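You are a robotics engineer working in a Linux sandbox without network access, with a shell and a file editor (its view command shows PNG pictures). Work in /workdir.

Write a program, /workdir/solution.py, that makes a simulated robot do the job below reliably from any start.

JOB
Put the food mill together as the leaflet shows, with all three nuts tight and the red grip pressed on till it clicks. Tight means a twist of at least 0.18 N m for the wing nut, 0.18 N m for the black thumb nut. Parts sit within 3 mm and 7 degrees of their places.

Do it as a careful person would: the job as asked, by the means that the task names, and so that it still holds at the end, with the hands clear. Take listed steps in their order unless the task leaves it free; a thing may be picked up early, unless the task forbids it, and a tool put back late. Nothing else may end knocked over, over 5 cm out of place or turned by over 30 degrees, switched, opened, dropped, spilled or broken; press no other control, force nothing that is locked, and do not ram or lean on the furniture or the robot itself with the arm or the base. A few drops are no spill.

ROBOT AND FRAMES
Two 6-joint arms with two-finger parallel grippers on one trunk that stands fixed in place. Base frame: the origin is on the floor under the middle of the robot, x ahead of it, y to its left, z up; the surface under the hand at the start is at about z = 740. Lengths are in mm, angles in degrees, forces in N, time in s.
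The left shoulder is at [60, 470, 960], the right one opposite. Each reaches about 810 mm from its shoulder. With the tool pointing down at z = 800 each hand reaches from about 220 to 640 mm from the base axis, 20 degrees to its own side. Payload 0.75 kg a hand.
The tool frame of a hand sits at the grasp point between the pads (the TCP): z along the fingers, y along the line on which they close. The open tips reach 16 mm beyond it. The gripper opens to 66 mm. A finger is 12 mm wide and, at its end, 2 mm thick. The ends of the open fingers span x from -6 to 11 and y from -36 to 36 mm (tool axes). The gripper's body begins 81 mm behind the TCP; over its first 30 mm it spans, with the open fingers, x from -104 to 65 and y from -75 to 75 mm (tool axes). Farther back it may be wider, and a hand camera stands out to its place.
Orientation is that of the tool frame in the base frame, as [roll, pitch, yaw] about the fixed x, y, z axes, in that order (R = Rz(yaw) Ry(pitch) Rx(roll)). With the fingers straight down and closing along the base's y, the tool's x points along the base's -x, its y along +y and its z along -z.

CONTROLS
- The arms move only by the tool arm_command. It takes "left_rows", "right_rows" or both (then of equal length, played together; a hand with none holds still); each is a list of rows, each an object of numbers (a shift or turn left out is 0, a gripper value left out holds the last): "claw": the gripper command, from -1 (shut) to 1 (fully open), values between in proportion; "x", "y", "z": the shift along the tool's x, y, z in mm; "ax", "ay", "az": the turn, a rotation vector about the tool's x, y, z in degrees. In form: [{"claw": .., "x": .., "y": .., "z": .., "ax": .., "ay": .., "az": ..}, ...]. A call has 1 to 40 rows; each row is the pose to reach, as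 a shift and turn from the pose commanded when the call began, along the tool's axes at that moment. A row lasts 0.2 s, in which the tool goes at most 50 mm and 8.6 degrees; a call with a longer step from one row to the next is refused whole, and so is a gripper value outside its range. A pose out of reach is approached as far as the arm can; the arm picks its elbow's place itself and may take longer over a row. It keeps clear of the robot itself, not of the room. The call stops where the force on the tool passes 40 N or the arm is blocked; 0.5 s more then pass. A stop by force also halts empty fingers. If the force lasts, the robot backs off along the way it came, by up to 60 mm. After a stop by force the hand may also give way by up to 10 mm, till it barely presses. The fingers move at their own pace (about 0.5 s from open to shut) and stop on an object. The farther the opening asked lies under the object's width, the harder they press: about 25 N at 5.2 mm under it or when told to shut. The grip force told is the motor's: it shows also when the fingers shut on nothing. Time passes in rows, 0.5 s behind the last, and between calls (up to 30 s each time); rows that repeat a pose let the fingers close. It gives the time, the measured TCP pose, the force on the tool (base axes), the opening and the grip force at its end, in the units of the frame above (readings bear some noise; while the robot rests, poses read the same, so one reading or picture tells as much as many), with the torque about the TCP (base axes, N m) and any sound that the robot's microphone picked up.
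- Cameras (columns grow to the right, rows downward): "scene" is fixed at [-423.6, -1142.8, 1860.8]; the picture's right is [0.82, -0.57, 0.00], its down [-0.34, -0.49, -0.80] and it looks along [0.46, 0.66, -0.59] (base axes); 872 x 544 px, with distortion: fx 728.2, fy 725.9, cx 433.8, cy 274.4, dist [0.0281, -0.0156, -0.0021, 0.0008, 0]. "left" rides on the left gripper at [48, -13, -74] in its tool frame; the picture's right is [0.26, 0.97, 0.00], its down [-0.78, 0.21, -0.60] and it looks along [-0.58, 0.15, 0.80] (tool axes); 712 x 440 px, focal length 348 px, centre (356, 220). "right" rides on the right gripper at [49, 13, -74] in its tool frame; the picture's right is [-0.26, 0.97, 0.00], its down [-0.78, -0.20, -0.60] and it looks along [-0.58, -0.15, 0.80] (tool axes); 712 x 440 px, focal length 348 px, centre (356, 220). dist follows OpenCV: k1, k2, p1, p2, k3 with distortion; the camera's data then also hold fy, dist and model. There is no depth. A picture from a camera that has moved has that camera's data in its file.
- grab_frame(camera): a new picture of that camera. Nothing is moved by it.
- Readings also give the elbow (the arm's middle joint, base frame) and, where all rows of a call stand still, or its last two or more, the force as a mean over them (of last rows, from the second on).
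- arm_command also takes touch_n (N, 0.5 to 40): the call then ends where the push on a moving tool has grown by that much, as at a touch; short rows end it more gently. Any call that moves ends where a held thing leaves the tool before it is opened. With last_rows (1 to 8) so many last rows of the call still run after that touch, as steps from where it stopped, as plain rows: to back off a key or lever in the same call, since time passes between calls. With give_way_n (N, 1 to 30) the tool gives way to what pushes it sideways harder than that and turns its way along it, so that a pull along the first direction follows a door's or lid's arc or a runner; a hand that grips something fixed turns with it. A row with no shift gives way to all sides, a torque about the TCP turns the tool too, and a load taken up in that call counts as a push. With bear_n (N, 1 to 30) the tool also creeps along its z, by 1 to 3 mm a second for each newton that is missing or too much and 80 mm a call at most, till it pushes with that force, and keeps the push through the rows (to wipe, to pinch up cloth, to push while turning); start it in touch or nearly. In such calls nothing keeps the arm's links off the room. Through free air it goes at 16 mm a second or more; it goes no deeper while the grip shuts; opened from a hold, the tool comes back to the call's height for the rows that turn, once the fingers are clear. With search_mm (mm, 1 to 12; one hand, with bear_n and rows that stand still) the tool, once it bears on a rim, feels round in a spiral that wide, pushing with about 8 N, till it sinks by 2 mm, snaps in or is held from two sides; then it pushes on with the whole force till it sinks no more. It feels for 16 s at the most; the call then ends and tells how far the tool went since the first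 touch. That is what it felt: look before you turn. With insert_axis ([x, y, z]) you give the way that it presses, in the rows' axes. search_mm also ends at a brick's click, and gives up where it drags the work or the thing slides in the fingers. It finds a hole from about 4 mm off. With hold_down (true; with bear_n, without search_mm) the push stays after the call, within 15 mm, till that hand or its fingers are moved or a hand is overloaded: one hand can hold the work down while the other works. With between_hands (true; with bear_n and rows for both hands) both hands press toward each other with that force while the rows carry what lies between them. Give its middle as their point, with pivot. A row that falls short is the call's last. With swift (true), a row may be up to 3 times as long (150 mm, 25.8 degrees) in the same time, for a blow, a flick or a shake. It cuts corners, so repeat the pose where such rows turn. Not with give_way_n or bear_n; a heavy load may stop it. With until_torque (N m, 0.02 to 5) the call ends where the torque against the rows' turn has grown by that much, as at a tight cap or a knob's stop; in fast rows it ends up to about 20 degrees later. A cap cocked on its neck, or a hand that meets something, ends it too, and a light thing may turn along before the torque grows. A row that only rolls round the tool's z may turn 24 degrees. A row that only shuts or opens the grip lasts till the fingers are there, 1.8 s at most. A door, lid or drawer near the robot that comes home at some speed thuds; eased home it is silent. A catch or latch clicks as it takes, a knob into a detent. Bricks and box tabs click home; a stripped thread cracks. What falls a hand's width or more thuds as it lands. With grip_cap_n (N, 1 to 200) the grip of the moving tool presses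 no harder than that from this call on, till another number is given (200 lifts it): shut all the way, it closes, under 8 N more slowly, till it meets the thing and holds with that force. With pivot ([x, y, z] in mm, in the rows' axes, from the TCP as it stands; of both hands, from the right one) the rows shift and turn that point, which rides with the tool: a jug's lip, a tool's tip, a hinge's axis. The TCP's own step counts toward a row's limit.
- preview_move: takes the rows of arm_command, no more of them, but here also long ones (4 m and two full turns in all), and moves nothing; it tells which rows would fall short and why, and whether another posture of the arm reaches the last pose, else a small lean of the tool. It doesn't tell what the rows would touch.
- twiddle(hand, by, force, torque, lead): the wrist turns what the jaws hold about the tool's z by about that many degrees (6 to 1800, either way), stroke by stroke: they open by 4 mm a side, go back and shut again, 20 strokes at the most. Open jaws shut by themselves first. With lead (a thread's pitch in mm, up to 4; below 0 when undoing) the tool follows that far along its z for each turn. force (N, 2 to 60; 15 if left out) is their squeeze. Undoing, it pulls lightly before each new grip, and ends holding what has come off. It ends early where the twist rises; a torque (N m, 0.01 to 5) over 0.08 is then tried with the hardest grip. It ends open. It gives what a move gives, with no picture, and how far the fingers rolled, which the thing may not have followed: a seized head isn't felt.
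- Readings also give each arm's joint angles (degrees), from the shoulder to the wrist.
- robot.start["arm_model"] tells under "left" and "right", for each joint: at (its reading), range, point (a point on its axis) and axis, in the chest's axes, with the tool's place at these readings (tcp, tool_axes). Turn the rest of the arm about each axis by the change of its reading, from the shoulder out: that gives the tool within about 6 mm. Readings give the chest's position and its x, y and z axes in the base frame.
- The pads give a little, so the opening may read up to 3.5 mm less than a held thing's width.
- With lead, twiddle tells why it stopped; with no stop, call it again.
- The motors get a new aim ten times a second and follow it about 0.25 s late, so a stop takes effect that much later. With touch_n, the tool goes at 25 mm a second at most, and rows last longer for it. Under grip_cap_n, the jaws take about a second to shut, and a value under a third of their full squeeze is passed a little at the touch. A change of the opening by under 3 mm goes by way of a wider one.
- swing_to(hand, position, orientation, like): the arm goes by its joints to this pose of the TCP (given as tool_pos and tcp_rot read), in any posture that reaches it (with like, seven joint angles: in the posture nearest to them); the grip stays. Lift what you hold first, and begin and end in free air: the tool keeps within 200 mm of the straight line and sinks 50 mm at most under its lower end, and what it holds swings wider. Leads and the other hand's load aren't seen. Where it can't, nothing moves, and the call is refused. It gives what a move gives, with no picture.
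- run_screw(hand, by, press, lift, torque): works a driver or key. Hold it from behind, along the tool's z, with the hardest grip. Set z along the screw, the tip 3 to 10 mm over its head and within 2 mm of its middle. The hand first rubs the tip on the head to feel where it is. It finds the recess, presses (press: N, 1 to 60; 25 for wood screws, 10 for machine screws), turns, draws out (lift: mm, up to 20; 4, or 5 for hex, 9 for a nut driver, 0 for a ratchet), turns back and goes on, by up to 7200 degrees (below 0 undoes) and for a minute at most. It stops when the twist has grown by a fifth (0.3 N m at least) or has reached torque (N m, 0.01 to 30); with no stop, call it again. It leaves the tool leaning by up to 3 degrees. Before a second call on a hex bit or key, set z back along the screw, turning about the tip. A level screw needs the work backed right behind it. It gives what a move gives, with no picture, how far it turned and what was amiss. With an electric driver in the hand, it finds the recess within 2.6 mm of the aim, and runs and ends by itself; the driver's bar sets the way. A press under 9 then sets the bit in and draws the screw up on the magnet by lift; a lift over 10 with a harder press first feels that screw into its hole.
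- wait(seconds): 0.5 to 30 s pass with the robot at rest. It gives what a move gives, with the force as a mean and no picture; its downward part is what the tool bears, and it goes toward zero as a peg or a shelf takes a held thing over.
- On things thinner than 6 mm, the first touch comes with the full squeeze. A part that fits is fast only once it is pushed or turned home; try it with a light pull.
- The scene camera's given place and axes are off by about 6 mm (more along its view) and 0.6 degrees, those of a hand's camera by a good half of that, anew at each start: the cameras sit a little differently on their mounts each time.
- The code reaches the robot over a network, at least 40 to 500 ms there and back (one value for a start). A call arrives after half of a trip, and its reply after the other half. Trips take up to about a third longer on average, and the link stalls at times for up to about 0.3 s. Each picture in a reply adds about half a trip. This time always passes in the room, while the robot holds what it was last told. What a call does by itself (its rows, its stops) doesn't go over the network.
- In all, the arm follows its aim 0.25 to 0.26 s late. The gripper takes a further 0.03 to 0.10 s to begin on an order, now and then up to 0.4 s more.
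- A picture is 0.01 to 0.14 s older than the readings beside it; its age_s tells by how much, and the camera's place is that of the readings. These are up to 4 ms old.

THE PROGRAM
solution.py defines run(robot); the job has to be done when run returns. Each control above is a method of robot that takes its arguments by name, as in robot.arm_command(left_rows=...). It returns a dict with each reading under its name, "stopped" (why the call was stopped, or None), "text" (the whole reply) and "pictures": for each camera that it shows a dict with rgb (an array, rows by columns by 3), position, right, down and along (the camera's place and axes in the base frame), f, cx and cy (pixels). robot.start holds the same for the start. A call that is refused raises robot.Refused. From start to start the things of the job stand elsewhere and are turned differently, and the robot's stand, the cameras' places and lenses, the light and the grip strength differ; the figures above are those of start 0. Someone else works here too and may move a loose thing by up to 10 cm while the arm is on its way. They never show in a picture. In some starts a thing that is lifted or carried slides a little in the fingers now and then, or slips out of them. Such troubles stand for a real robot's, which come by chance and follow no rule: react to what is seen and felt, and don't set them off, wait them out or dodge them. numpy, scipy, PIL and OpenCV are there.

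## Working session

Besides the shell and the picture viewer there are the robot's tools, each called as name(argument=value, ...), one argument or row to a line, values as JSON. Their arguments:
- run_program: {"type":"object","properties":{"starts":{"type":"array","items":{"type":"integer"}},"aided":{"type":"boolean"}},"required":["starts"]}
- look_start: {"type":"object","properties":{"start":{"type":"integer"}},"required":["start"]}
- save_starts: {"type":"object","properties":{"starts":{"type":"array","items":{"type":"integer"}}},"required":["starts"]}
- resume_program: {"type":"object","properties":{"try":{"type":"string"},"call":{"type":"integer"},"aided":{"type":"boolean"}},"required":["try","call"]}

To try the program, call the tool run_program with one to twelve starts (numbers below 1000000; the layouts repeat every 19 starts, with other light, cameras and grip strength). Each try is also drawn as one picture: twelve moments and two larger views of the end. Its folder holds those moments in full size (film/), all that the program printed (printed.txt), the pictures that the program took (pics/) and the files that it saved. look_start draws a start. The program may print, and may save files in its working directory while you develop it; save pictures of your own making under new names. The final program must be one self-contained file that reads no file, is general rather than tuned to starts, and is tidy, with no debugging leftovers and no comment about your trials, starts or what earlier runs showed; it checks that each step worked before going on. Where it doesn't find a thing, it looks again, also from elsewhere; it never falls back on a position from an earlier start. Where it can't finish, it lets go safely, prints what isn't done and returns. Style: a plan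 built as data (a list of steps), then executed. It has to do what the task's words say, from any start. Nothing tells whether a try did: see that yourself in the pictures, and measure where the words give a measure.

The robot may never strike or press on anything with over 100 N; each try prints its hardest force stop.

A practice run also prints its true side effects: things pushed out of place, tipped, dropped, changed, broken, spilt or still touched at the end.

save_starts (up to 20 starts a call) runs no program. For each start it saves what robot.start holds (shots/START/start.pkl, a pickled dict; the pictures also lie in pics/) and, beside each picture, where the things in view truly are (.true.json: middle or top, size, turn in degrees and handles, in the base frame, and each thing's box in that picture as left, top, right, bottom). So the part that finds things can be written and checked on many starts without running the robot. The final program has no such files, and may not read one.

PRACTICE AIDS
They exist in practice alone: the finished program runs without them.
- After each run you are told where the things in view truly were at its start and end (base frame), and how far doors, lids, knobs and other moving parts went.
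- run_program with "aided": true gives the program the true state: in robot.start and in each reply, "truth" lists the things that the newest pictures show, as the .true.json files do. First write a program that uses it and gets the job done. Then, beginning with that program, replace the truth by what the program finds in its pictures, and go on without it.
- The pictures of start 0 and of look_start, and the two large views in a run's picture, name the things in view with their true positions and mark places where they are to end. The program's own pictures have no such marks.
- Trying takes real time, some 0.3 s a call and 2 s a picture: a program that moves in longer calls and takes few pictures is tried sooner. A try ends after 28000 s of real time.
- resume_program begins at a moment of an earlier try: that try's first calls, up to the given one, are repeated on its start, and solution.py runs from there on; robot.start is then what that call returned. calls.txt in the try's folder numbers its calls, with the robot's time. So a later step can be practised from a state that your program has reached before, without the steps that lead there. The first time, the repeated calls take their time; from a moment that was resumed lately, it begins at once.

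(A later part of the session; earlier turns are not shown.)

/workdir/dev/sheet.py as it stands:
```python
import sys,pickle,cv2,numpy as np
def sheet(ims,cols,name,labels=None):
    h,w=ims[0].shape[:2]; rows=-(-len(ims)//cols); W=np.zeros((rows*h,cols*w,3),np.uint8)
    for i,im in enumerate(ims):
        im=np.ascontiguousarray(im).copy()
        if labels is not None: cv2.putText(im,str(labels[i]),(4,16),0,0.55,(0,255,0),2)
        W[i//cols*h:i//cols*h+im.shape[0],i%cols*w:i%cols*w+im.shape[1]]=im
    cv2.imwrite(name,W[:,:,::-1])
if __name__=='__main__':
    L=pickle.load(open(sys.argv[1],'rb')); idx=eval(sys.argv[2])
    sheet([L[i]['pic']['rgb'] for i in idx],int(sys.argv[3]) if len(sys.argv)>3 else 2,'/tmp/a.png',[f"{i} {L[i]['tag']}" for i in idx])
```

```bash
cd /workdir; cat src/i_job.py
```

```text
# ---------------------------------------------------------------- handling a part

def back_off(arm, mm=APPROACH):
    arm.glide(arm.drawn_in(arm.tool() @ shift(z=-mm)))


def take(bench, part, way):
    """Grips a part and lifts it clear."""
    arm, part.pose = way.arm, way.start
    bench.go(arm, part.pose @ way.grasp @ shift(z=-APPROACH), way.opening)
    fit = align([arm.look()], part.shape, part.pose, spread((1, 1, 0.3), (0.5, 0.5, 1.5)), 1.5, bench.scenery(part))
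    if fit.share > 0.3:
        part.pose = fit.pose
    elif fit.length > 150:
        raise Trouble(f"the {part.name} has moved")
    tool = part.pose @ way.grasp
    arm.glide(tool, 6)
    arm.settle(16 * Z, apply(tool, 16 * Z), 1.2, 1.2)
    arm.set_fingers(0)
    if not -4.5 < arm.opening - way.hold.width < 2:
        arm.set_fingers(way.opening)
        raise Trouble(f"the fingers did not shut on the {part.name} as they should")
    held = shift(z=way.hold.height)
    planned = inverse(way.grasp) @ held
    off = difference(inverse(arm.tool()) @ part.pose @ held, planned)
    arm.grip = arm.taken = nudged(planned, off * (1, 0, 1, 0, 1, 0)) @ inverse(held)
    arm.load, arm.hold, part.pose = part, way.hold, None
    arm.glide(arm.drawn_in(shift(z=15) @ arm.tool()), 6)
    bench.check_grip(arm, arm.look())


def let_go(arm, opening):
    arm.relax()
    arm.load.pose, arm.load = arm.tool() @ arm.grip, None
    arm.set_fingers(opening)
    back_off(arm)


def set_down(bench, arm, target, opening):
    bench.go(arm, shift(z=20) @ target @ inverse(arm.grip))
    bench.check_grip(arm, arm.look())
    tool = target @ inverse(arm.grip)
    if clearance(hand(tool, opening), bench.obstacles(), 0) < -3:
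        tool = target @ inverse(arm.taken)
    arm.glide(shift(z=-1) @ tool, 5)
    let_go(arm, opening)


def relay(bench, part, way):
    if way is None:
        raise Trouble(f"no hand can take the {part.name} as it lies")
    take(bench, part, way)
    set_down(bench, way.arm, way.target, way.release)


def lay_aside(bench, arm):
    """Sets the load down on a free spot, in the best way that the grip allows."""
    planner = Planner(bench, arm.load)
    for _, rest in ways_to_rest(arm.load):
        poses, costs = planner.resting_places(rest)
        tools = shift(z=3) @ poses @ inverse(arm.grip)
        costs = costs + planner.costs(arm, tools) + np.linalg.norm(tools[:, :3, 3] - arm.tool()[:3, 3], axis=1) / 200
        choice = planner.roomiest(tools, costs + bench.whim(len(costs)), arm.hold.width)
        if choice:
            return set_down(bench, arm, poses[choice.index], choice.opening)
    raise Trouble(f"there is nowhere to lay the {arm.load.name}")


def recover(bench, trouble):
    """Brings both hands clear and empty after something has gone wrong."""
    for arm in bench.arms:
        if arm.load and (isinstance(trouble, Slipped) or arm.opening < arm.hold.width - 5):
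            arm.load.last_seen, arm.load = arm.tool()[:3, 3], None
        if arm.load:
            arm.glide(arm.drawn_in(shift(z=20) @ arm.tool()), 6)
            lay_aside(bench, arm)
        elif clearance(arm.bulk(arm.tool()), bench.obstacles(), 12) < 12:
            arm.set_fingers(min(arm.opening + 16, FULL_OPENING) if arm.read("grip_force") > 5 and arm.opening > 1.5 else None)
            back_off(arm)


def lower(arm, seat, height):
    """Lowers the load on to its seat from that height, feeling round where it catches."""
    def tool(offset, z):
        return seat @ offset @ shift(z=z) @ inverse(arm.grip)

    def reached():
        return (inverse(seat) @ arm.tool() @ arm.grip)[2, 3]

    offset = np.eye(4)
    while height > -2:
        height = max(height - 9, -2.5)
        arm.glide(tool(offset, height), 4)
        caught = reached()
        if caught < max(height + 3, 1.5):
            continue
        for k in range(1, 15):
            angle, radius = 2.4 * k, 0.8 * k ** 0.5
            offset = shift(radius * np.cos(angle), radius * np.sin(angle)) @ turn(Z, np.sin(1.3 * k) * k * 30 / arm.load.shape.radius)
            arm.glide(tool(offset, caught - 4), 3)
            if reached() < caught - 2:
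                break
        else:
            return caught
        height = reached()
    return reached()


def press(bench, arm, heard):
    """Presses the load on, a little harder each time, till it clicks."""
    for _ in range(9):
        if any(word in sound for sound in bench.link.sounds[heard:] for word in ("snap", "click")):
            return
        arm.play([backward(arm.side, shift(z=-1.3) @ forward(arm.side, arm.aim)[0])])
    raise Trouble(f"the {arm.load.name} did not click")


def insert(bench, way, base, seat, depth, clicks):
    """Carries the load over its seat, which is given in the frame of base, and lowers it home."""
    arm, heard = way.arm, len(bench.link.sounds)

    def tool(height):
        return base.pose @ seat @ shift(z=height) @ inverse(arm.grip)

    for height in (max(depth + 35, TABLE_Z + RIM_Z + 25 - way.target[2, 3]), depth + HOVER):
        bench.go(arm, arm.drawn_in(tool(height)) if height > depth + HOVER else tool(height))
        view = arm.look()
        bench.check_grip(arm, view)
        held = [(arm.load.shape, view.tool @ arm.grip)]
        bench.refit_hopper([view], held)
        if base is not bench.hopper:
            bench.refit_on_mill([view], base, held)
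    if not allowed(arm.joints_for(tool(0))) or clearance(hand(tool(0), arm.opening), bench.obstacles(), 0) < -1.5:
        raise Trouble(f"the {arm.load.name} has slid too far in the fingers")
    arm.glide(tool(depth + 4), 4)
    arm.settle(arm.grip[:3, 3], apply(base.pose @ seat, (depth + 4) * Z))
    short = lower(arm, base.pose @ seat, depth + 4)
    if short > (6 if clicks else 3):
        arm.glide(tool(depth + HOVER), 6)
        raise Trouble(f"the {arm.load.name} caught {short:.0f} mm short of its seat")
    if clicks:
        press(bench, arm, heard)
    let_go(arm, way.release)


def inspect(bench, part, seat, views):
    """How the part sits, in the frame of its seat; None if it is not there."""
    others, doubt = bench.scenery(part), spread((1.5, 1.5, 3), (3, 3, 5))
    start = flush(part.pose, seat)
    yaws = range(-12, 13, 4) if KINDS[part.kind].period else [0]
    found = scan(views, part.shape, [start @ turn(Z, yaw) for yaw in yaws], grid(3, 1.5, np.arange(-6, 15, 1.5)), 1.5, 2, others)
    fits = [align(views, part.shape, pose, doubt, 1.5, others) for pose in [start] + found]
    fit = fits[0] if fits[0].share > best_fit(fits).share - 0.03 else best_fit(fits)
    return inverse(seat) @ fit.pose if fit.share > 0.3 else None


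def look_at_mill(bench, point, radius):
    views = bench.views_of(point, radius, *bench.mill()[1:], *bench.loose())
    bench.refit_hopper(views)
    return views


# ---------------------------------------------------------------- the steps

def look_round(bench):
    """Calibrates the arms on the boards and the hopper, and finds everything."""
    boards, high = [bench.things[f"{arm.name} board"] for arm in bench.arms], []
    for thing in bench.things.values():
        thing.pose = None
    for arm, board in zip(bench.arms, boards):
        arm.errors[:] = 0
        views = bench.survey(arm, HIGH_VIEWS)
        fit_mount(arm, views)
        high += views
    for arm, board in zip(bench.arms, boards):
        board.pose = guess_board([view for view in high if view.arm is arm][:4], arm.side)
    calibrate(bench.arms, high, boards, (50, 50, 40, 30, 20, 14, 10, 6), by_colour=True)
    if min(calibrate(bench.arms, high, boards, (5, 4, 3, 2, 1.5))) < FOUND:
        raise Trouble("the boards were not made out")
    bench.hopper.pose = find_hopper(showing(high, np.array([480, 50, TABLE_Z + RIM_Z]), 8), (480, 50), 240).pose
    bench.things["leaflet"].pose = find_leaflet(high, scenery([bench.hopper])).pose
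    views = high + [view for arm in bench.arms[::-1] for view in bench.survey(arm, LOW_VIEWS)]
    calibrate(bench.arms, views, boards + [bench.hopper], (5, 3, 2))
    bench.refit_hopper(showing(views, bench.hopper.pose[:3, 3] + RIM_Z * Z, 6))
    if min(calibrate(bench.arms, views, boards + [bench.hopper], (3, 2, 1.5, 1.2, 1.2))) < FOUND:
        raise Trouble("the hopper was not made out")
    bench.find_loose(views)
    pegs = [board.pose @ turn(Z, yaw) @ shift(*PEG) for board in boards for yaw in (0, 180)]
    peg = best_fit([align(showing(views, pose[:3, 3], 5), SHAPES["peg"], pose, spread(0.3, 0.1), 0.5, scenery(bench.loose())) for pose in pegs])
    bench.things["peg"].pose = peg.pose if peg.share > 0.3 else None


def slide_hopper(bench, path):
    """Takes the hopper by its rim and slides it along the path."""
    arm, grasp = plan_drag(bench, path)
    bench.go(arm, path[0] @ grasp @ shift(z=-50), 40)
    bench.refit_hopper([arm.look()])
    if np.linalg.norm(bench.hopper.pose[:3, 3] - path[0, :3, 3]) > 8:
        raise Trouble("the hopper has moved")
    arm.glide(bench.hopper.pose @ grasp, 8)
    arm.set_fingers(0)
    if not 0.8 < arm.opening < 8:
        raise Trouble("the fingers missed the hopper's rim")
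    try:
        arm.follow([arm.joints_for(pose @ grasp) for pose in path], 6)
    finally:
        bench.move_mill(stood(arm.tool() @ inverse(grasp)))
    arm.relax()
    arm.set_fingers(40)
    back_off(arm, 50)
    look_at_mill(bench, bench.hopper.pose[:3, 3] + RIM_Z * Z, 160)


def stand_hopper(bench):
    """Slides the hopper to where the hands can turn its nuts. Parts in its way, or too close to it, are laid elsewhere."""
    for _ in range(12):
        path, goal, in_the_way = plan_hopper(bench)
        in_the_way += [part for part in bench.loose() if part.pose is not None and np.linalg.norm(part.middle - goal[:3, 3]) < 260
                       and not Planner(bench, part, goal).can_take()]
        if in_the_way:
            part = in_the_way[0]
            bench.locate(part)
            swept = grown(footprint([(bench.hopper.shape, pose) for pose in [*path, goal]]), 12)
            way = Planner(bench, part).relay(keep_off=swept)
            if way is None:
                slide_hopper(bench, plan_parking(bench, part))
                bench.locate(part)
                way = Planner(bench, part).relay(keep_off=swept)
            relay(bench, part, way)
        elif len(path) > 1:
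            slide_hopper(bench, path)
        else:
            return
    raise Trouble("the hopper did not come to its place")


def put_on(bench, part, base, seat, depth, step=15, play=2.0, clicks=False):
    """Fits a part on to base. It slides on by `depth`, in any heading that is a multiple of `step`."""
    part, base = bench.things[part], bench.things[base]
    for _ in range(5):
        bench.locate(part)
        planner, seats = Planner(bench, part), base.pose @ seat @ spins(step)
        way = planner.carry(part.pose, seats, lift=depth + HOVER)
        detour = planner.relay(seats, depth + HOVER) if way is None or way.cost > 7 else None
        if way and not (detour and detour.cost + 2 < way.cost):
            break
        if detour:
            relay(bench, part, detour)
        else:
            stand_hopper(bench)
    else:
        raise Trouble(f"the {part.name} could not be brought into a good grip")
    take(bench, part, way)
    insert(bench, way, base, inverse(base.pose) @ way.target, depth, clicks)
    views = look_at_mill(bench, part.middle, max(part.shape.radius, 70))
    sits = inspect(bench, part, base.pose @ seat, views)
    if sits is None:
        part.pose, part.last_seen = None, part.middle
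        raise Trouble(f"the {part.name} is not to be seen in its place")
    part.pose = base.pose @ seat @ sits
    if np.hypot(*sits[:2, 3]) > 2.5 or sits[2, 3] > play or tilt(sits) > 2.5 * play:
        raise Trouble(f"the {part.name} does not sit in its place")
    part.pose, part.fitted = flush(part.pose, base.pose @ seat), True
    if bench.things["paddle"].fitted and not bench.things["crank"].fitted:
        bench.refit_on_mill(views, bench.things["paddle"], turns=20)


def pair_nuts(bench, nuts, seats):
    """Settles which of two like nuts goes on which stud."""
    def cost(nut, seat):
        seat = bench.hopper.pose @ seat
        way = Planner(bench, nut).carry(nut.pose, seat @ spins(15))
        return way.cost if way else 9 + (1 + tilt(nut.pose) / 30) * reach_cost(bench.nearest(nut.middle), seat[None, :3, 3])[0]

    first, second = (bench.things[name] for name in nuts)
    for nut in (first, second):
        if nut.pose is None:
            bench.search(nut)
    if sum(map(cost, (second, first), seats)) < sum(map(cost, (first, second), seats)):
        first.pose, second.pose = second.pose, first.pose


def screw_down(arm, nut, torque):
    """Turns a nut stroke by stroke till it resists with that torque. The open fingers stand round it."""
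    period, width = KINDS[nut.kind].period, KINDS[nut.kind].holds[0].width
    stroke = period or 280
    top, idle, near, best, stalled = arm.tool()[2, 3], [0.04], False, 0.0, 0

    def wrist():
        return -arm.side * np.degrees(arm.joints()[5])

    for count in range(int(11 * 360 / stroke)):
        arm.set_fingers(0)
        if not -4.5 < arm.opening - width < 3:
            raise Trouble(f"the fingers did not shut on the {nut.name} as they should")
        while wrist() < stroke / 2 - 6:
            if near:
                arm.roll(5)
                arm.play([arm.aim] * 2)
                twist = arm.read("wrist_torque")[2] - np.median(idle)
                best, stalled = (twist, 0) if twist > best + 0.015 else (best, stalled + 1)
                if best > torque + 0.1 or stalled > 8 and best > torque + 0.05:
                    return
                near = stalled < 9 or twist > 0.07
            else:
                sunk = top - arm.tool()[2, 3]
                feed = np.clip(min(count * stroke / 360, NUT_RUN) - sunk, -0.5, 1.0)
                if arm.roll(stroke / 2 - wrist(), feed, 15, until_torque=0.08):
                    idle.append(arm.read("wrist_torque")[2])
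                    break
                near, best, stalled = True, 0.0, 0
                arm.relax()
        arm.set_fingers(NUT_OPENING)
        arm.roll(-stroke)
    raise Trouble(f"the {nut.name} does not get tight")


def tighten(bench, nut, base, seat, torque, holding_crank=False):
    """Screws a nut that sits on its thread down to its seat on base."""
    nut, base = bench.things[nut], bench.things[base]
    if bench.failures:
        bench.refit_on_mill(look_at_mill(bench, nut.middle, 70), nut, turns=90)
    arm = min(bench.arms, key=lambda arm: upright_strain(arm, [nut.pose[:3, 3] + 40 * Z])[0])
    other, period = bench.other(arm), KINDS[nut.kind].period

    def tool():
        tools = frame(nut.pose[:3, 3] + 18 * Z) @ turn(Z, heading(nut.pose[:3, 0])) @ spins(period or 10) @ DOWN
        wrists = -arm.side * np.degrees(backward(arm.side, tools)[:, 5] - arm.errors[5])
        return tools[abs(wrapped(wrists + (75 if period else 140))).argmin()]

    if holding_crank:
        post = plan_post(bench, other, tool())
        bench.go(other, shift(z=40) @ post, 0)
        other.glide(post, 6)
        other.settle(16 * Z, apply(post, 16 * Z), 1.5)
        other.relax()
    else:
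        bench.park(other)
    bench.travel(arm, arm.drawn_in(tool() @ shift(z=-APPROACH)), NUT_OPENING)
    view = arm.look()
    bench.refit_hopper([view], other.bulk(other.tool()))
    bench.refit_on_mill([view], nut)
    arm.glide(tool(), 6)
    arm.settle(16 * Z, apply(tool(), 16 * Z), 0.7, 1)
    arm.relax()
    screw_down(arm, nut, torque)
    nut.pose = flush(nut.pose, base.pose @ seat)
    arm.relax()
    arm.set_fingers(NUT_OPENING)
    back_off(arm)
    if holding_crank:
        bench.park(arm)
        other.glide(shift(z=40) @ other.tool())
    views = look_at_mill(bench, nut.middle, 90)
    bench.refit_on_mill(views, bench.things["crank"] if holding_crank else nut, turns=180)
    sits = inspect(bench, nut, base.pose @ seat, views)
    if sits is None or sits[2, 3] > 2:
        nut.pose = nut.pose @ shift(z=3)
        raise Trouble(f"the {nut.name} is not down on its seat")


def stand_clear(bench):
    for arm in sorted(bench.arms, key=lambda arm: -arm.tool()[2, 3]):
        bench.park(arm)


# ---------------------------------------------------------------- the plan

Step = namedtuple("Step", "title action arguments")
PEG, NUT_RUN, NUT_OPENING, ATTEMPTS = (30.4, 75.4, BOARD_TOP), 5.5, 44.0, 6

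PLAN = [
    Step("find the parts", look_round, {}),
    Step("stand the hopper within reach", stand_hopper, {}),
    Step("lay the disc in the hopper", put_on, dict(part="disc", base="hopper", seat=shift(z=LEDGE_Z), depth=8)),
    Step("set the paddle on the disc", put_on, dict(part="paddle", base="disc", seat=shift(z=3.2), depth=16)),
    Step("slip the sleeve on the shaft", put_on, dict(part="sleeve", base="paddle", seat=shift(z=22.3), depth=80)),
    Step("lay the bar over shaft and studs", put_on,
         dict(part="bar", base="hopper", seat=shift(z=RIM_Z) @ turn(Z, 90), depth=37, step=180)),
    Step("choose a stud for each wing nut", pair_nuts,
         dict(nuts=("first wing nut", "second wing nut"), seats=(shift(y=-STUD_Y, z=126), shift(y=STUD_Y, z=126)))),
    Step("start the first wing nut", put_on,
         dict(part="first wing nut", base="hopper", seat=shift(y=-STUD_Y, z=126), depth=6, play=3.5)),
    Step("tighten the first wing nut", tighten,
         dict(nut="first wing nut", base="hopper", seat=shift(y=-STUD_Y, z=120), torque=0.18)),
    Step("start the second wing nut", put_on,
         dict(part="second wing nut", base="hopper", seat=shift(y=STUD_Y, z=126), depth=6, play=3.5)),
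    Step("tighten the second wing nut", tighten,
         dict(nut="second wing nut", base="hopper", seat=shift(y=STUD_Y, z=120), torque=0.18)),
    Step("set the crank on the square", put_on, dict(part="crank", base="paddle", seat=shift(z=77), depth=25, step=90)),
    Step("start the thumb nut", put_on, dict(part="thumb nut", base="crank", seat=shift(z=19), depth=6, play=3.5)),
    Step("tighten the thumb nut", tighten,
         dict(nut="thumb nut", base="crank", seat=shift(z=14.2), torque=0.18, holding_crank=True)),
    Step("press the grip on", put_on, dict(part="grip", base="crank", seat=shift(x=CRANK_ARM, z=8.3), depth=16, clicks=True)),
    Step("take the hands away", stand_clear, {}),
]


def carry_out(bench, step):
    """Tries a step till it has worked; whether it has."""
    for bench.failures in range(ATTEMPTS):
        try:
            step.action(bench, **step.arguments)
            return True
        except Trouble as trouble:
            print(f"{step.title}: {trouble}")
            for _ in range(3):
                try:
                    recover(bench, trouble)
                    break
                except Trouble as further:
                    print(f"while getting clear: {further}")
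                    trouble = further
    return False


def run(robot):
    bench = Bench(robot)
    for number, step in enumerate(PLAN):
        if not carry_out(bench, step):
            carry_out(bench, PLAN[-1])
            print("Not done: " + "; ".join(step.title for step in PLAN[number:-1]))
            return
    print("The food mill is put together.")
```

```bash
cd /workdir; cat dev/build.py dev/trace.py dev/ov.py; ls runs | tail -8; ls runs/027_start9
```

```text
# build.py [final] | [last=N] [resume=RUN:STEP] [attempts=N]
import glob,sys,pickle
A=dict((a.split('=')+[''])[:2] for a in sys.argv[1:])
s=''.join(open(f).read() for f in sorted(glob.glob('/workdir/src/*.py')))
if 'final' not in A:
    t=open('/workdir/dev/trace.py').read()
    if 'last' in A: t=t.replace('LAST = 99','LAST = '+A['last'])
    if 'attempts' in A: t+='ATTEMPTS = '+A['attempts']+'\n'
    if 'resume' in A:
        r,k=A['resume'].split(':'); t=t.replace('RESUME = None',f'RESUME = ({r!r}, {k})')
        print('call',pickle.load(open(f'/workdir/runs/{r}/state{k}.pkl','rb'))['n'])
    s+=t
compile(s,'solution.py','exec'); open('/workdir/solution.py','w').write(s)


# ======== development trace (not part of the final program)
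import os, pickle, time, functools, traceback
np.set_printoptions(precision=1, suppress=True, linewidth=200)
_log, _S = open("trace.txt", "w", buffering=1), dict(n=0, depth=0, pend=[], hold=0, bench=None, fits=[], truth=[], t=0, pic=0)
os.makedirs("ov", exist_ok=True)
def say(*a): print(f"[{_S['n']:4d} {_S['t']:4.0f}s]", *a, file=_log)
def _d(a, b): d = difference(a, b); return np.r_[d[:3], np.degrees(d[3:])]
def _flush():
    b = _S["bench"]
    for n, v, held in _S["pend"]:
        items = b.scenery() + ([(v.arm.load.shape, v.tool @ v.arm.grip)] if v.arm.load else [])
        im = cv2.resize(v.rgb, None, fx=2, fy=2, interpolation=cv2.INTER_CUBIC)
        for i, (sh, p) in enumerate(items):
            for x, y in (v.outline(sh, p, items[:i] + items[i + 1:]).pixels * 2 + .5).clip(-50, 5000): cv2.circle(im, (int(x * 4), int(y * 4)), 3, (0, 255, 0), -1, cv2.LINE_AA, 2)
        cv2.imwrite(f"ov/{n:04d}.jpg", im[:, :, ::-1], [1, 85])
    _S["pend"] = []
_call = Link.call
def _mycall(self, control, **kw):
    if not _S["hold"] and _S["pend"]: _flush()
    _S["n"] += 1
    r = _call(self, control, **kw)
    _S["t"] = r.get("time", _S["t"])
    if r.get("stopped") and "torque grew" not in r["stopped"]: say("STOP", r["stopped"][:150])
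    for l in r.get("text", "").splitlines():
        if l.startswith("heard"): say(l)
    for h in SIDES:
        if f"{h}_force" in r and np.linalg.norm(r[f"{h}_force"]) > 22: say("force", h, r[f"{h}_force"])
    if r.get("truth"): _S["truth"] = r["truth"]
    return r
Link.call = _mycall
_look = Arm.look
def _mylook(self):
    v = _look(self); b = _S["bench"]
    if b.top is not None: _S["pend"].append((_S["n"], v, None))
    pickle.dump(dict(arm=self.name, joints=v.joints, opening=v.opening, tool=v.tool, camera=v.camera, focal=v.focal, centre=v.centre, rgb=cv2.imencode(".png", v.rgb)[1], truth=_S["truth"],
                     things={n: t.pose for n, t in b.things.items()}, load=self.load and (self.load.name, self.grip, self.taken), errors=self.errors), open(f"ov/{_S['n']:04d}.pkl", "wb"))
    return v
Arm.look = _mylook
_align = align
def align(*a, **k):
    f = _align(*a, **k); _S["fits"].append(f); return f
def _shares(): return " ".join(f"{f.share:.2f}" for f in _S["fits"][-7:]) + (f" len{_S['fits'][-1].length:.0f}" if _S["fits"] else "")
def _wrap(owner, name, before=None, after=None, hold=False):
    fn = getattr(owner, name) if owner else globals()[name]
    @functools.wraps(fn)
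    def w(*a, **k):
        s = before(*a, **k) if before else None
        if after: _S["fits"] = []
        _S["hold"] += hold
        try: r = fn(*a, **k)
        finally: _S["hold"] -= hold
        if after: after(s, r, *a, **k)
        return r
    setattr(owner, name, w) if owner else globals().__setitem__(name, w)
def _way(w): return f"{w.arm.name} cost {w.cost:.1f} hold {w.hold.height} tilt {tilt(w.start @ w.grasp @ DOWN):.0f}->{tilt(w.target @ w.grasp @ DOWN):.0f} open {w.opening:.0f}/{w.release:.0f} to {w.target[:3, 3]} t{tilt(w.target):.0f}"
_NM = {'disc': 'disc', 'paddle': 'paddle', 'bar': 'bridge', 'crank': 'mill crank', 'grip': 'grip', 'sleeve': 'sleeve', 'thumb nut': 'thumb', 'wing nut': 'wing'}
def _true(p):
    T = [t for t in _S["truth"] if _NM[p.kind] in t["name"]]
    if not T or p.pose is None: return ""
    P = apply(p.pose, p.shape.corners); c = (P.min(0) + P.max(0)) / 2; t = min(T, key=lambda t: np.linalg.norm(t["centre"] - c))
    return f"| true-off {c - t['centre']} tilt {t['tilt']} z {t['foot_top_z']}"
_wrap(Bench, "views_of", hold=True); _wrap(Bench, "survey", hold=True)
_wrap(Bench, "locate", lambda b, p: p.pose, lambda s, r, b, p: say("locate", p.name, p.pose[:3, 3], f"t{tilt(p.pose):.0f}", s is not None and _d(p.pose, s), _shares(), _true(p)))
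_wrap(Bench, "search", lambda b, p: say("SEARCH", p.name))
_wrap(Bench, "seek_hopper", lambda b: say("SEEK hopper"))
_wrap(Bench, "check_grip", lambda b, a, v: a.grip, lambda s, r, b, a, v: say(" grip", f"o{a.opening:.1f}", _d(a.grip @ shift(z=a.hold.height), s @ shift(z=a.hold.height)), _shares()))
_wrap(Bench, "refit_hopper", lambda b, *a: b.hopper.pose, lambda s, r, b, *a: say(" hopper", _d(b.hopper.pose, s), _shares()))
_wrap(Bench, "refit_on_mill", lambda b, v, p, *a, **k: p.pose, lambda s, r, b, v, p, *a, **k: say(" on mill", p.name, _d(p.pose, s), _shares()))
_wrap(None, "take", lambda b, p, w: say("take", p.name, _way(w)))
_wrap(None, "slide_hopper", lambda b, P: say("slide", P[0, :2, 3], round(heading(P[0, :3, 0])), P[-1, :2, 3], round(heading(P[-1, :3, 0]))))
_wrap(None, "lower", None, lambda s, r, a, *x: say(f" lower -> {r:.1f}", "F", a.read("force")))
_wrap(None, "let_go", lambda a, o: say(" let go", a.load.name, (a.tool() @ a.grip)[:3, 3], f"t{tilt(a.tool() @ a.grip):.0f}"))
_wrap(None, "inspect", None, lambda s, r, b, p, *a: say(" inspect", p.name, r is not None and _d(r, np.eye(4)), _shares(), _true(p)))
_wrap(None, "recover", lambda b, t: say("TROUBLE", repr(t), "".join(f" <{f.name}:{f.lineno}" for f in traceback.extract_tb(t.__traceback__)[::-1][:6])))
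_wrap(Arm, "roll", None, lambda s, r, a, d, *x, **k: d > 0 and say(f"  roll {d:.0f} {r} z {a.tool()[2, 3] - TABLE_Z:.1f} o {a.opening:.1f} T {a.read('wrist_torque')[2]:.2f} F {a.read('force')}"))
_wrap(Arm, "settle", None, lambda s, r, a, p, t, *x, **k: say(" settle", apply(a.tool(), p) - t))
_wrap(None, "calibrate", None, lambda s, r, *a, **k: say("calibrate", np.round(r, 2).tolist()))
_wrap(Bench, "find_loose", None, lambda s, r, b, v: say("found", [(p.name, None if p.pose is None else (p.pose[:2, 3].round().tolist(), round(tilt(p.pose)))) for p in b.loose()]))
_carry_out = carry_out
def carry_out(bench, step):
    k = [s.title for s in PLAN].index(step.title)
    say(f"==== {k} {step.title} (cpu {time.process_time():.0f})")
    pickle.dump(dict(n=_S["n"], top=bench.top, things={n: (t.pose, t.fitted) for n, t in bench.things.items()}, arms=[(a.errors, a.aim, a.adrift, a.given_mount) for a in bench.arms]), open(f"state{k}.pkl", "wb"))
    return _carry_out(bench, step)
RESUME = None
LAST = 99
def run(robot):
    first = 0
    if RESUME:
        st = pickle.load(open(f"/workdir/runs/{RESUME[0]}/state{RESUME[1]}.pkl", "rb")); first = RESUME[1]; _S["n"] = st["n"]
        robot.start["pictures"] = {h: dict(position=[0, 0, 0], right=X, down=Y, along=Z) for h in SIDES}
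    bench = _S["bench"] = Bench(robot)
    if RESUME:
        bench.top = st["top"]
        for n, (p, f) in st["things"].items(): bench.things[n].pose, bench.things[n].fitted = p, f
        for a, s in zip(bench.arms, st["arms"]): a.errors, a.aim, a.adrift, a.given_mount = s
    try:
        for step in PLAN[first:LAST]:
            if not carry_out(bench, step):
                carry_out(bench, PLAN[-1]); print("NOT DONE:", step.title); return
        print("DONE", _S["n"], "calls", round(_S["t"]), "s, cpu", round(time.process_time()))
    except Exception:
        say(traceback.format_exc()); print(traceback.format_exc()[-600:])
    finally:
        _flush()
import sys,cv2,glob,numpy as np
sys.path.insert(0,'/workdir/dev')
from sheet import sheet
run=glob.glob(f'/workdir/runs/{sys.argv[1]}')[0]; ns=sys.argv[2].split(','); sc=float(sys.argv[3]) if len(sys.argv)>3 else .6
def get(n):
    f=f'{run}/ov/{int(n):04d}.jpg'
    import os,pickle
    if os.path.exists(f): im=cv2.imread(f)[:,:,::-1]
    else: im=cv2.resize(cv2.imdecode(pickle.load(open(f[:-3]+'pkl','rb'))['rgb'],1),None,fx=2,fy=2)
    return cv2.resize(im,None,fx=sc,fy=sc,interpolation=cv2.INTER_AREA)
sheet([get(n) for n in ns],min(len(ns),2 if sc>.45 else 3),'/tmp/a.png',ns)
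026_start18
026_start3
026_start5
026_start7
026_start8
026_start9
027_start0
027_start9
calls.txt
film
film.png
ov
pics
printed.txt
solution.py
state0.pkl
state1.pkl
state15.pkl
state2.pkl
state3.pkl
state4.pkl
state5.pkl
state6.pkl
state7.pkl
state8.pkl
state9.pkl
trace.txt
```

```bash
cd /workdir; cat runs/027_start9/trace.txt | cut -c1-220
```

```text
[   0    0s] ==== 0 find the parts (cpu 1)
[  39   53s] calibrate [0.31, 0.27]
[  39   53s] calibrate [0.73, 0.71]
[  59   98s] calibrate [0.82, 0.83, 0.76]
[  59   98s]  hopper [-0.1  0.1  0.3  0.   0.  -0. ] 0.75 0.75 len8890
[  59   98s] calibrate [0.82, 0.81, 0.77]
[  59   98s] found [('disc', ([415.0, 324.0], 0)), ('paddle', ([613.0, 414.0], 0)), ('bar', ([578.0, -304.0], 3)), ('crank', ([660.0, -159.0], 8)), ('grip', ([474.0, -357.0], 0)), ('sleeve', ([474.0, 431.0], 1)), ('thumb
[  59   98s] ==== 1 stand the hopper within reach (cpu 25)
[  59   98s] slide [478.6  89.4] 2 [408.6  49.4] 2
[  62  119s]  hopper [-0.2  0.6  0.2  0.1 -0.1  0.5] 0.76 0.76 len1914
[  72  140s]  hopper [-3.7  7.   0.6 -0.1  0.1  5.1] 0.22 0.26 0.68 0.80 len4714
[  72  140s] slide [414.6  65.9] 9 [404.6  45.9] -1
[  76  151s]  hopper [-0.8  0.2  0.6  0.2 -0.1 -0.3] 0.69 0.39 len1790
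[  88  176s]  hopper [-2.4 11.1  0.7 -0.2  0.   5.8] 0.13 0.16 0.67 0.79 len4634
[  88  176s] ==== 2 lay the disc in the hopper (cpu 31)
[  92  184s] locate disc [415.1 324.4 749.6] t1 [0.4 0.1 0.4 0.1 1.  0.4] 0.72 0.72 0.68 0.27 0.72 0.73 len1984 | true-off [ 4.2 -2.6  0.8] tilt 0 z [749.0, 768.0]
[  92  184s] take disc left cost 0.2 hold 11 tilt 1->0 open 30/30 to [402.9  58.7 784.7] t0
[  95  190s]  settle [0.5 0.2 0.1]
[  98  194s]  grip o12.5 [ 0.1 -0.1  0.  -0.   0.2  0. ] 0.84 0.84 0.82 len631
[ 100  197s] STOP stopped in row 1 (left hand): the held thing left the tool; the commanded pose is now the measured one
[ 100  197s] TROUBLE Slipped('something slipped out of the left hand')  <command:757 <play:766 <follow:792 <travel:1230 <go:1243 <insert:1776
[ 100  197s] SEARCH disc
[ 126  237s]  hopper [-0.3 -0.1 -0.1  0.3  0.1  0.3] 0.80 0.80 len7707
[ 126  237s] found [('disc', ([415.0, 324.0], 0)), ('paddle', ([613.0, 414.0], 0)), ('bar', ([577.0, -300.0], 3)), ('crank', ([661.0, -159.0], 8)), ('grip', ([475.0, -357.0], 3)), ('sleeve', ([474.0, 431.0], 2)), ('thumb
[ 130  246s] locate disc [415.7 324.6 749.6] t1 False 0.84 0.72 0.72 0.53 0.17 0.72 0.72 len1999 | true-off [ 3.7 -2.4  0.8] tilt 0 z [749.0, 768.0]
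[ 130  246s] take disc left cost 0.3 hold 11 tilt 1->0 open 30/30 to [402.7  58.3 784.6] t0
[ 133  252s]  settle [-0.1 -0.1  0.4]
[ 136  255s]  grip o13.1 [ 0.2 -0.1  0.4 -0.1  0.1  0. ] 0.84 0.84 0.82 len663
[ 140  262s]  grip o13.1 [ 0.1  0.   0.1  0.2 -0.2  0. ] 0.83 0.82 0.82 len655
[ 140  262s]  hopper [-0.   0.2 -0.7 -0.1 -0.   0.2] 0.92 0.90 len977
[ 143  265s]  grip o13.1 [-0.  -0.  -0.  -0.1  0.2 -0. ] 0.80 0.81 0.82 len655
[ 143  265s]  hopper [-0.   0.8  0.1  0.1 -0.1 -5.6] 0.16 0.38 0.02 0.23 len90
[ 150  271s]  settle [-0.   0.8  0.6]
[ 152  274s]  lower -> -0.4 F [-5.2  7.1  6.7]
[ 152  274s]  let go disc [402.4  59.4 783.6] t0
[ 159  286s]  hopper [-0.  -0.8 -0.  -0.2 -0.1  5.7] 0.48 0.57 len4653
[ 159  286s]  inspect disc [ -0.2   0.6   0.1   1.1   1.2 -35.9] 0.58 0.58 len1907 | true-off [ 2.5 -3.8 -0.8] tilt 0 z [784.0, 803.0]
[ 159  286s] ==== 3 set the paddle on the disc (cpu 39)
[ 163  295s] locate paddle [612.4 414.2 748.5] t0 [-0.7  0.4  0.4  0.  -0.1  0.3] 0.76 0.76 0.16 0.76 0.76 len2016 | true-off [ 4.4 -5.3 -1.1] tilt 0 z [749.0, 851.0]
[ 163  295s] take paddle left cost 0.2 hold 62 tilt 0->0 open 28/28 to [402.2  59.2 787.2] t0
[ 167  302s]  settle [ 0.1  0.6 -0.2]
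[ 170  306s]  grip o10.9 [-0.5 -0.   0.4  0.2  0.4 -0.3] 0.76 0.77 0.69 len732
[ 172  309s] STOP stopped in row 1 (left hand): the held thing left the tool; the commanded pose is now the measured one
[ 172  309s] TROUBLE Slipped('something slipped out of the left hand')  <command:757 <play:766 <follow:792 <travel:1230 <go:1243 <insert:1776
[ 172  309s] SEARCH paddle
[ 198  350s]  hopper [ 0.  -0.2  0.5  0.1  0.2 -0.4] 0.80 0.80 len6457
[ 198  350s] found [('paddle', ([612.0, 417.0], 0)), ('bar', ([577.0, -302.0], 3)), ('crank', ([660.0, -158.0], 8)), ('grip', ([475.0, -356.0], 3)), ('sleeve', ([474.0, 430.0], 0)), ('thumb nut', ([322.0, -149.0], 2)), (
[ 202  362s] locate paddle [611.8 417.4 748.6] t0 False 0.76 0.73 0.73 0.29 0.20 0.73 0.73 len1996 | true-off [ 3.8 -6.3 -1. ] tilt 0 z [749.0, 851.0]
[ 202  362s] take paddle left cost 0.2 hold 62 tilt 0->0 open 28/28 to [402.4  58.9 787.7] t0
[ 206  368s]  settle [-0.1 -0.5  0.7]
[ 209  372s]  grip o11.1 [-0.6 -0.2  0.6 -0.6  0.5  0.5] 0.81 0.81 0.79 len810
[ 212  378s]  grip o11.1 [-0.1  0.1 -0.   0.1  0.1 -0.2] 0.76 0.77 0.77 len810
[ 212  378s]  hopper [-0.2  0.4  0.  -0.  -0.   0.1] 0.87 0.87 len966
[ 212  378s]  on mill disc [ 0.  0.  0. -0.  0. -0.] 0.00 len0
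[ 215  381s]  grip o11.1 [ 0.4  0.  -0.2  0.  -0.4 -0.1] 0.77 0.78 0.75 len811
[ 215  381s]  hopper [ 0.3 -0.1 -0.5 -0.  -0.   0. ] 0.90 0.90 len990
[ 215  381s]  on mill disc [-0.3  0.1  0.  -0.  -0.  -0.2] 0.49 len62
[ 218  384s]  settle [ 0.1 -0.2 -1.3]
[ 221  388s]  lower -> -1.2 F [ 3.5 -3.5  7.6]
[ 221  388s]  let go paddle [403.2  58.7 786. ] t0
[ 228  399s]  hopper [-0.3  0.2  0.1 -0.1  0.  -0.3] 0.71 0.70 len4147
[ 228  399s]  inspect paddle [-1.   0.5 -0.1  0.2 -0.2 58.9] 0.40 0.68 0.67 len2027 | true-off [ 0.5 -4.1 -1.6] tilt 0 z [787.0, 889.0]
[ 228  399s]  on mill paddle [-0.1 -0.   0.   0.   0.   0.8] 0.68 0.68 0.68 0.68 len2022
[ 228  399s] ==== 4 slip the sleeve on the shaft (cpu 51)
[ 232  407s] locate sleeve [474.4 430.5 749.8] t0 [-0.1  0.3  0.5 -0.1 -0.1  2. ] 0.83 0.83 0.25 0.83 0.83 len808 | true-off [ 4.4 -2.6  0.8] tilt 0 z [749.0, 791.0]
[ 232  407s] take sleeve left cost 0.2 hold 31 tilt 0->0 open 38/38 to [401.2  60.6 809.7] t0
[ 235  414s]  settle [-0.2  0.9 -0.4]
[ 238  417s]  grip o20.9 [ 0.1 -0.2  0.7 -0.2 -0.1 -0. ] 0.76 0.73 0.71 len458
[ 241  422s]  grip o20.9 [-0.1  0.   0.1 -0.1 -0.1  0. ] 0.75 0.74 0.72 len454
[ 241  422s]  hopper [ 0.2 -0.1  0.   0.2  0.   0.3] 0.87 0.79 len1069
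[ 241  422s]  on mill paddle [ 0.  -0.   0.   0.   0.   0.8] 0.66 len696
[ 244  425s]  grip o20.9 [ 0.1 -0.1 -0.1  0.2 -0.1  0. ] 0.74 0.73 0.73 len457
[ 244  425s]  hopper [-0.1  0.1 -0.1 -0.   0.  -0.1] 0.89 0.88 len1118
[ 244  425s]  on mill paddle [ 0.1 -0.1 -0.   0.   0.   0.6] 0.71 len691
[ 245  427s]  settle [ 0.3  0.5 -0.5]
[ 255  441s]  lower -> -0.6 F [ 10.7 -13.4  -2. ]
[ 255  441s]  let go sleeve [401.4  60.3 809.1] t0
[ 262  452s]  hopper [-0.4 -0.3  0.3 -0.1  0.1  0. ] 0.62 0.61 len4258
[ 262  452s]  inspect sleeve [ -0.4  -0.1   0.2  -0.5   0.2 -75.5] 0.73 0.43 len363 | true-off [ 1.7 -2.9  0.1] tilt 0 z [809.0, 851.0]
[ 262  452s]  on mill paddle [ 0.2  0.2 -0.  -0.  -0.  -1.6] 0.66 0.66 0.66 0.59 len1778
[ 262  452s] ==== 5 lay the bar over shaft and studs (cpu 55)
[ 268  466s] locate bar [ 577.8 -304.1  747.7] t3 [ 0.5 -2.2  0.   0.4  0.9 -0. ] 0.90 0.90 0.48 0.90 0.89 len1850 | true-off [-1.3 -5.3  0.6] tilt 4 z [740.0, 762.0]
[ 268  466s] take bar right cost 3.6 hold 3.9 tilt 31->28 open 38/38 to [402.5  58.9 852.4] t0
[ 271  474s]  settle [-0.4 -1.1 -0.3]
[ 274  477s]  grip o21.7 [-0.4  0.1  1.2  0.5 -0.3 -0.1] 0.89 0.89 0.89 len1237
[ 277  483s]  grip o21.7 [-0.4 -0.1  0.5  0.   0.  -0. ] 0.88 0.87 0.88 len1262
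[ 277  483s]  hopper [-0.4 -1.7  0.6  0.2 -0.1  0.3] 0.71 0.71 len873
[ 278  484s] force right [16.0, 16.8, -1.3]
[ 280  486s]  grip o21.7 [ 0.1  0.  -0.  -0.1  0.1  0. ] 0.82 0.84 0.85 len1249
[ 280  486s]  hopper [ 0.3  0.2  0.  -0.1 -0.1 -0.2] 0.69 0.69 len972
[ 283  488s]  settle [ 0.4  0.  -0.8]
[ 293  503s]  lower -> -0.9 F [ 1.  -1.3  4.7]
[ 293  503s]  let go bar [403.   58.5 852.2] t0
[ 303  522s]  hopper [ 1.2  2.7 -1.2  0.1  0.2 -0. ] 0.75 0.76 len3331
[ 303  522s]  inspect bar [-0.4  0.3  1.6  2.  -0.1  0.3] 0.83 0.86 0.23 len2036 | true-off [ 1.1 -5.6 -0.2] tilt 0 z [852.0, 860.0]
[ 303  522s]  on mill paddle [ 0.4  0.2 -0.  -0.  -0.  -1.2] 0.66 0.66 0.66 0.60 len1044
[ 303  522s] ==== 6 choose a stud for each wing nut (cpu 60)
[ 303  522s] ==== 7 start the first wing nut (cpu 62)
[ 309  538s] locate first wing nut [ 618.7 -134.   750.9] t1 [-0.6 -1.   1.1  0.6  1.3 -1.6] 0.58 0.58 0.27 0.21 0.58 0.58 len938 | true-off [-0.6 -5.   2.3] tilt 0 z [749.0, 766.0]
[ 309  538s] take first wing nut right cost 2.2 hold 10 tilt 29->28 open 47/47 to [415.6 -45.4 866. ] t0
[ 313  545s]  settle [-0.1 -0.3 -1.1]
[ 316  548s]  grip o30.8 [-0.5  0.3  0.7 -0.2  0.2  0.3] 0.61 0.50 0.65 len637
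[ 319  552s]  grip o30.8 [-0.1 -0.   0.4  0.   0.3 -0.1] 0.74 0.77 0.75 len633
[ 319  552s]  hopper [ 1.7 -0.6  0.   0.1 -0.1 -4.4] 0.44 0.44 len314
[ 322  555s]  grip o30.8 [ 0.1  0.  -0.1 -0.   0.2  0. ] 0.69 0.58 0.68 len633
[ 322  555s]  hopper [-0.1 -0.   0.1 -0.   0.   7.5] 0.18 0.30 0.09 0.11 len442
[ 324  558s]  settle [-0.7 -0.1 -1.4]
[ 339  586s]  lower -> 6.2 F [ 7.7 12.5 -1.1]
[ 340  588s] TROUBLE Trouble('the first wing nut caught 6 mm short of its seat')  <insert:1790 <put_on:1904 <carry_out:2053
[ 344  594s]  grip o30.8 [-0.4 -0.2  0.2  0.  18.9 -0.2] 0.34 0.65 0.67 len626
[ 345  596s]  let go first wing nut [ 425.3 -125.1  750.8] t0
[ 355  611s] locate first wing nut [ 425.7 -124.7  749.2] t1 [   0.3    0.4   -1.6    0.9    1.3 -179.9] 0.71 0.71 0.32 0.25 0.71 0.71 len793 | true-off [ 0.5 -3.7  0.7] tilt 0 z [749.0, 766.0]
[ 355  611s] take first wing nut right cost 1.7 hold 10 tilt 8->7 open 47/47 to [422.5 -45.3 866. ] t0
[ 361  620s]  settle [-0.1  0.1  0.1]
[ 364  623s]  grip o31.3 [ 1.   0.1  0.   0.   0.  -0.1] 0.70 0.70 0.71 len579
[ 367  626s]  grip o31.3 [-0.2 -0.1  0.4  0.2  0.4  0.1] 0.64 0.65 0.64 len578
[ 367  626s]  hopper [-2.1 -1.2  1.  -0.1  0.1 -2.9] 0.80 0.81 len869
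[ 370  629s]  grip o31.3 [-0.   0.   0.  -0.1  0.   0. ] 0.64 0.64 0.65 len581
[ 370  629s]  hopper [ 0.6 -0.1 -0.4  0.   0.  -0.1] 0.91 0.82 len933
[ 374  634s]  settle [ 0.3 -0.2 -0.2]
[ 376  637s]  lower -> -0.8 F [ 5.7  5.4 11.4]
[ 376  637s]  let go first wing nut [415.5 -47.6 866. ] t0
[ 383  648s]  hopper [-0.3  0.6  0.9  0.  -0.1 -0.1] 0.76 0.76 len2285
[ 383  648s]  inspect first wing nut [-0.4 -0.4  0.8  0.3  0.3 15.3] 0.59 0.61 0.61 len701 | true-off [ 0.3 -4.7  0.5] tilt 0 z [866.0, 883.0]
[ 383  648s]  on mill paddle [-0.2 -0.7  0.   0.   0.   2.2] 0.58 0.56 0.57 0.54 len444
[ 383  648s] ==== 8 tighten the first wing nut (cpu 69)
[ 385  653s]  hopper [-0.9 -0.3 -1.   0.1 -0.  -0.5] 0.66 0.68 len523
[ 385  653s]  on mill first wing nut [ 0.3 -0.   0.   0.   0.  -0.1] 0.39 len509
[ 386  656s]  settle [-0.4  0.5  0.1]
[ 389  663s]   roll 241 True z 144.0 o 13.0 T 0.06 F [3.5 3.4 0. ]
[ 393  674s]   roll 180 True z 144.0 o 12.2 T 0.03 F [-3.3 -3.  -0.6]
[ 397  684s]   roll 180 True z 145.4 o 12.1 T 0.02 F [-5.1 -7.   1.1]
[ 401  695s]   roll 180 True z 146.9 o 12.3 T 0.05 F [ -7.9 -10.8   0.5]
[ 405  704s]   roll 180 True z 144.2 o 12.1 T 0.06 F [-2.2 -4.7  0.8]
[ 409  716s]   roll 180 True z 143.0 o 12.2 T 0.09 F [ 0.4 -1.8  2.1]
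[ 413  725s]   roll 180 True z 144.2 o 12.3 T 0.03 F [1.6 0.4 3.1]
[ 417  733s]   roll 180 True z 144.9 o 12.3 T 0.01 F [-4.2 -5.8  2.4]
[ 421  744s]   roll 180 True z 144.4 o 12.0 T 0.04 F [ 1.6 -0.4  5.3]
[ 425  754s]   roll 180 True z 141.9 o 12.5 T 0.05 F [3.2 0.8 5.8]
[ 429  765s]   roll 180 True z 141.1 o 12.3 T 0.06 F [-0.8 -3.4  5.2]
[ 433  776s]   roll 180 False z 138.7 o 12.4 T -0.06 F [2.5 4.4 0.7]
[ 435  778s]   roll 5 True z 139.4 o 12.4 T 0.13 F [ 4.8  5.8 -5.6]
[ 437  780s]   roll 5 True z 140.0 o 12.4 T 0.17 F [ 7.6  7.1 -3.6]
[ 439  782s]   roll 5 True z 142.3 o 12.7 T 0.21 F [-3.7 -4.1 -8. ]
[ 441  783s]   roll 5 True z 142.4 o 12.8 T 0.25 F [10.2 13.  -2.4]
[ 443  785s]   roll 5 True z 141.6 o 12.8 T 0.34 F [-1.1 -1.5 -6.2]
[ 445  787s]   roll 5 True z 141.9 o 12.8 T 0.30 F [-0.6  0.  -6.3]
[ 450  794s]   roll 5 True z 144.4 o 13.6 T 0.44 F [ 9.7 11.7 -0.2]
[ 459  807s]  hopper [ 1.6 -0.1  0.9 -0.1  0.  -1.2] 0.74 0.73 len2387
[ 459  807s]  on mill first wing nut [ -0.7   0.1   0.    0.   -0.  149.2] 0.24 0.55 0.54 0.55 len558
[ 459  807s]  inspect first wing nut [ -0.8  -0.2   1.   -0.4  -1.8 164.3] 0.61 0.61 0.60 len621 | true-off [ 0.6 -3.9  1.9] tilt 0 z [860.0, 877.0]
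[ 459  807s] ==== 9 start the second wing nut (cpu 71)
[ 463  814s] locate second wing nut [558.8 -88.7 750.6] t1 [-0.4 -0.   0.9 -0.2  0.2 -1.3] 0.48 0.48 0.32 0.22 0.48 0.53 len899 | true-off [ 0.6 -4.7  1.9] tilt 0 z [749.0, 766.0]
[ 463  814s] take second wing nut right cost 4.0 hold 4.5 tilt 49->49 open 30/30 to [394.9 163.7 867.5] t0
[ 467  822s]  settle [-0.1 -0.9  1.1]
[ 470  825s]  grip o13.6 [-0.4  0.3  0.4 -0.3 -0.8 -0. ] 0.65 0.64 0.62 len426
[ 473  831s]  grip o12.3 [ 0.5 -0.3 -0.2  0.3  1.2  0. ] 0.31 0.32 0.30 len378
[ 473  831s]  hopper [ 2.8  1.1 -1.4 -0.1  0.   0.2] 0.79 0.81 len551
[ 476  833s]  grip o12.3 [-0.  -0.   0.2 -0.  -0.6 -0.1] 0.30 0.27 0.29 len402
[ 476  833s]  hopper [-0.3  0.1  0.5  0.1 -0.   0.2] 0.75 0.75 len686
[ 483  840s]  settle [0.1 0.8 1.5]
[ 486  846s] force right [8.2, 20.9, -1.8]
[ 494  863s] force right [8.8, 21.2, -2.7]
[ 502  881s] force right [8.4, 24.0, -3.0]
[ 505  891s] TROUBLE Trouble("a pose is out of the right arm's reach")  <follow:782 <glide:798 <lower:1750 <w:2126 <insert:1787 <put_on:1904
[ 507  896s] force right [10.3, 20.2, -16.7]
[ 508  898s] STOP stopped in row 6 (right hand): the force on the tool passed its limit at 40 N (the readings are from after the stop); the commanded pose is now the me
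[ 508  898s] TROUBLE Trouble('the right arm stopped: stopped in row 6 (right hand): the force on the tool passed its limit at 40 N (the readings are from after the stop); the commanded pose is now the measured one')  <co
[ 509  900s] force right [11.8, 21.1, -13.8]
[ 511  903s] force right [8.1, 15.8, -13.1]
[ 512  906s] STOP stopped in row 13 (right hand): the held thing left the tool; the commanded pose is now the measured one
[ 512  906s] TROUBLE Slipped('something slipped out of the right hand')  <command:757 <play:766 <follow:792 <travel:1230 <go:1243 <set_down:1690
[ 512  906s] SEARCH second wing nut
[ 538  948s]  hopper [12.9 -7.3  0.2  0.2  0.1 -8.9] 0.10 0.13 0.42 0.45 len4702
[ 538  948s] found [('crank', ([660.0, -158.0], 8)), ('grip', ([474.0, -357.0], 0)), ('thumb nut', ([322.0, -149.0], 1)), ('second wing nut', None)]
[ 566  999s]  hopper [ 0.  -0.6 -0.4 -0.4  0.  -7.1] 0.52 0.69 len4832
[ 566  999s] found [('crank', ([660.0, -158.0], 8)), ('grip', ([474.0, -357.0], 0)), ('thumb nut', ([322.0, -149.0], 2)), ('second wing nut', None)]
[ 566  999s] TROUBLE Trouble('the second wing nut is not to be seen')  <search:1303 <w:2126 <locate:1309 <w:2126 <put_on:1891 <carry_out:2053
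[ 566  999s] ==== 15 take the hands away (cpu 90)
```

```bash
cd /workdir; sed -n 480,514p runs/027_start9/calls.txt | cut -c1-200; python dev/ov.py 027_start9 319,322,473,476 0.6; tail -12 runs/027_start0/trace.txt | cut -c1-200
```

```text
480 837.4 s arm_command
481 838.2 s arm_command
482 839.0 s arm_command
483 839.8 s arm_command
484 841.6 s arm_command
485 844.9 s arm_command
486 846.3 s arm_command
487 848.5 s arm_command
488 849.9 s arm_command
489 852.8 s arm_command
490 854.4 s arm_command
491 856.6 s arm_command
492 858.5 s arm_command
493 859.5 s arm_command
494 862.7 s arm_command
495 864.9 s arm_command
496 866.5 s arm_command
497 868.0 s arm_command
498 871.2 s arm_command
499 873.1 s arm_command
500 875.9 s arm_command
501 878.4 s arm_command
502 881.2 s arm_command
503 883.6 s arm_command
504 886.8 s arm_command
505 891.4 s arm_command
506 893.8 s arm_command
507 895.8 s arm_command
508 897.5 s arm_command
509 900.2 s arm_command
510 901.1 s swing_to
511 903.2 s arm_command
512 906.4 s arm_command
513 907.2 s swing_to
514 910.8 s arm_command
[  95  196s] locate disc [325.7 324.7 750. ] t1 [ 0.6 -0.3  1.1  1.4  0.  -0.4] 0.56 0.56 0.56 0.62 len2036 | true-off [7.7 2.6 1.1] tilt 0 z [749.0, 768.0]
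[  95  196s] take disc left cost 0.4 hold 11 tilt 7->7 open 30/30 to [387.8 103.6 784.7] t0
[  98  202s]  settle [-0.   0.8  0. ]
[ 101  206s]  grip o12.6 [ 0.1 -0.1  0.2  0.5 -0.4 -0. ] 0.75 0.75 0.76 len670
[ 104  211s]  grip o12.6 [ 0.1  0.1  2.9 -0.4  0.4  0.4] 0.29 0.73 0.70 len678
[ 104  211s]  hopper [-0.1  1.   0.5 -0.1  0.   0. ] 0.87 0.79 len1236
[ 107  214s]  grip o12.6 [ 0.1 -0.1 -0.1 -0.1 -0.1  0.2] 0.74 0.74 0.75 len677
[ 107  214s] SEEK hopper
[ 116  236s] TROUBLE Trouble('the hopper was not where it had been')  <refit_hopper:1336 <w:2126 <insert:1780 <put_on:1904 <carry_out:2053
[ 121  247s]  grip o12.6 [ 0.2  0.1  0.1  0.2 -0.4 -0.1] 0.81 0.81 0.80 len681
[ 122  249s]  let go disc [322.9 325.2 748.8] t0
[ 125  254s] ==== 15 take the hands away (cpu 36)
```

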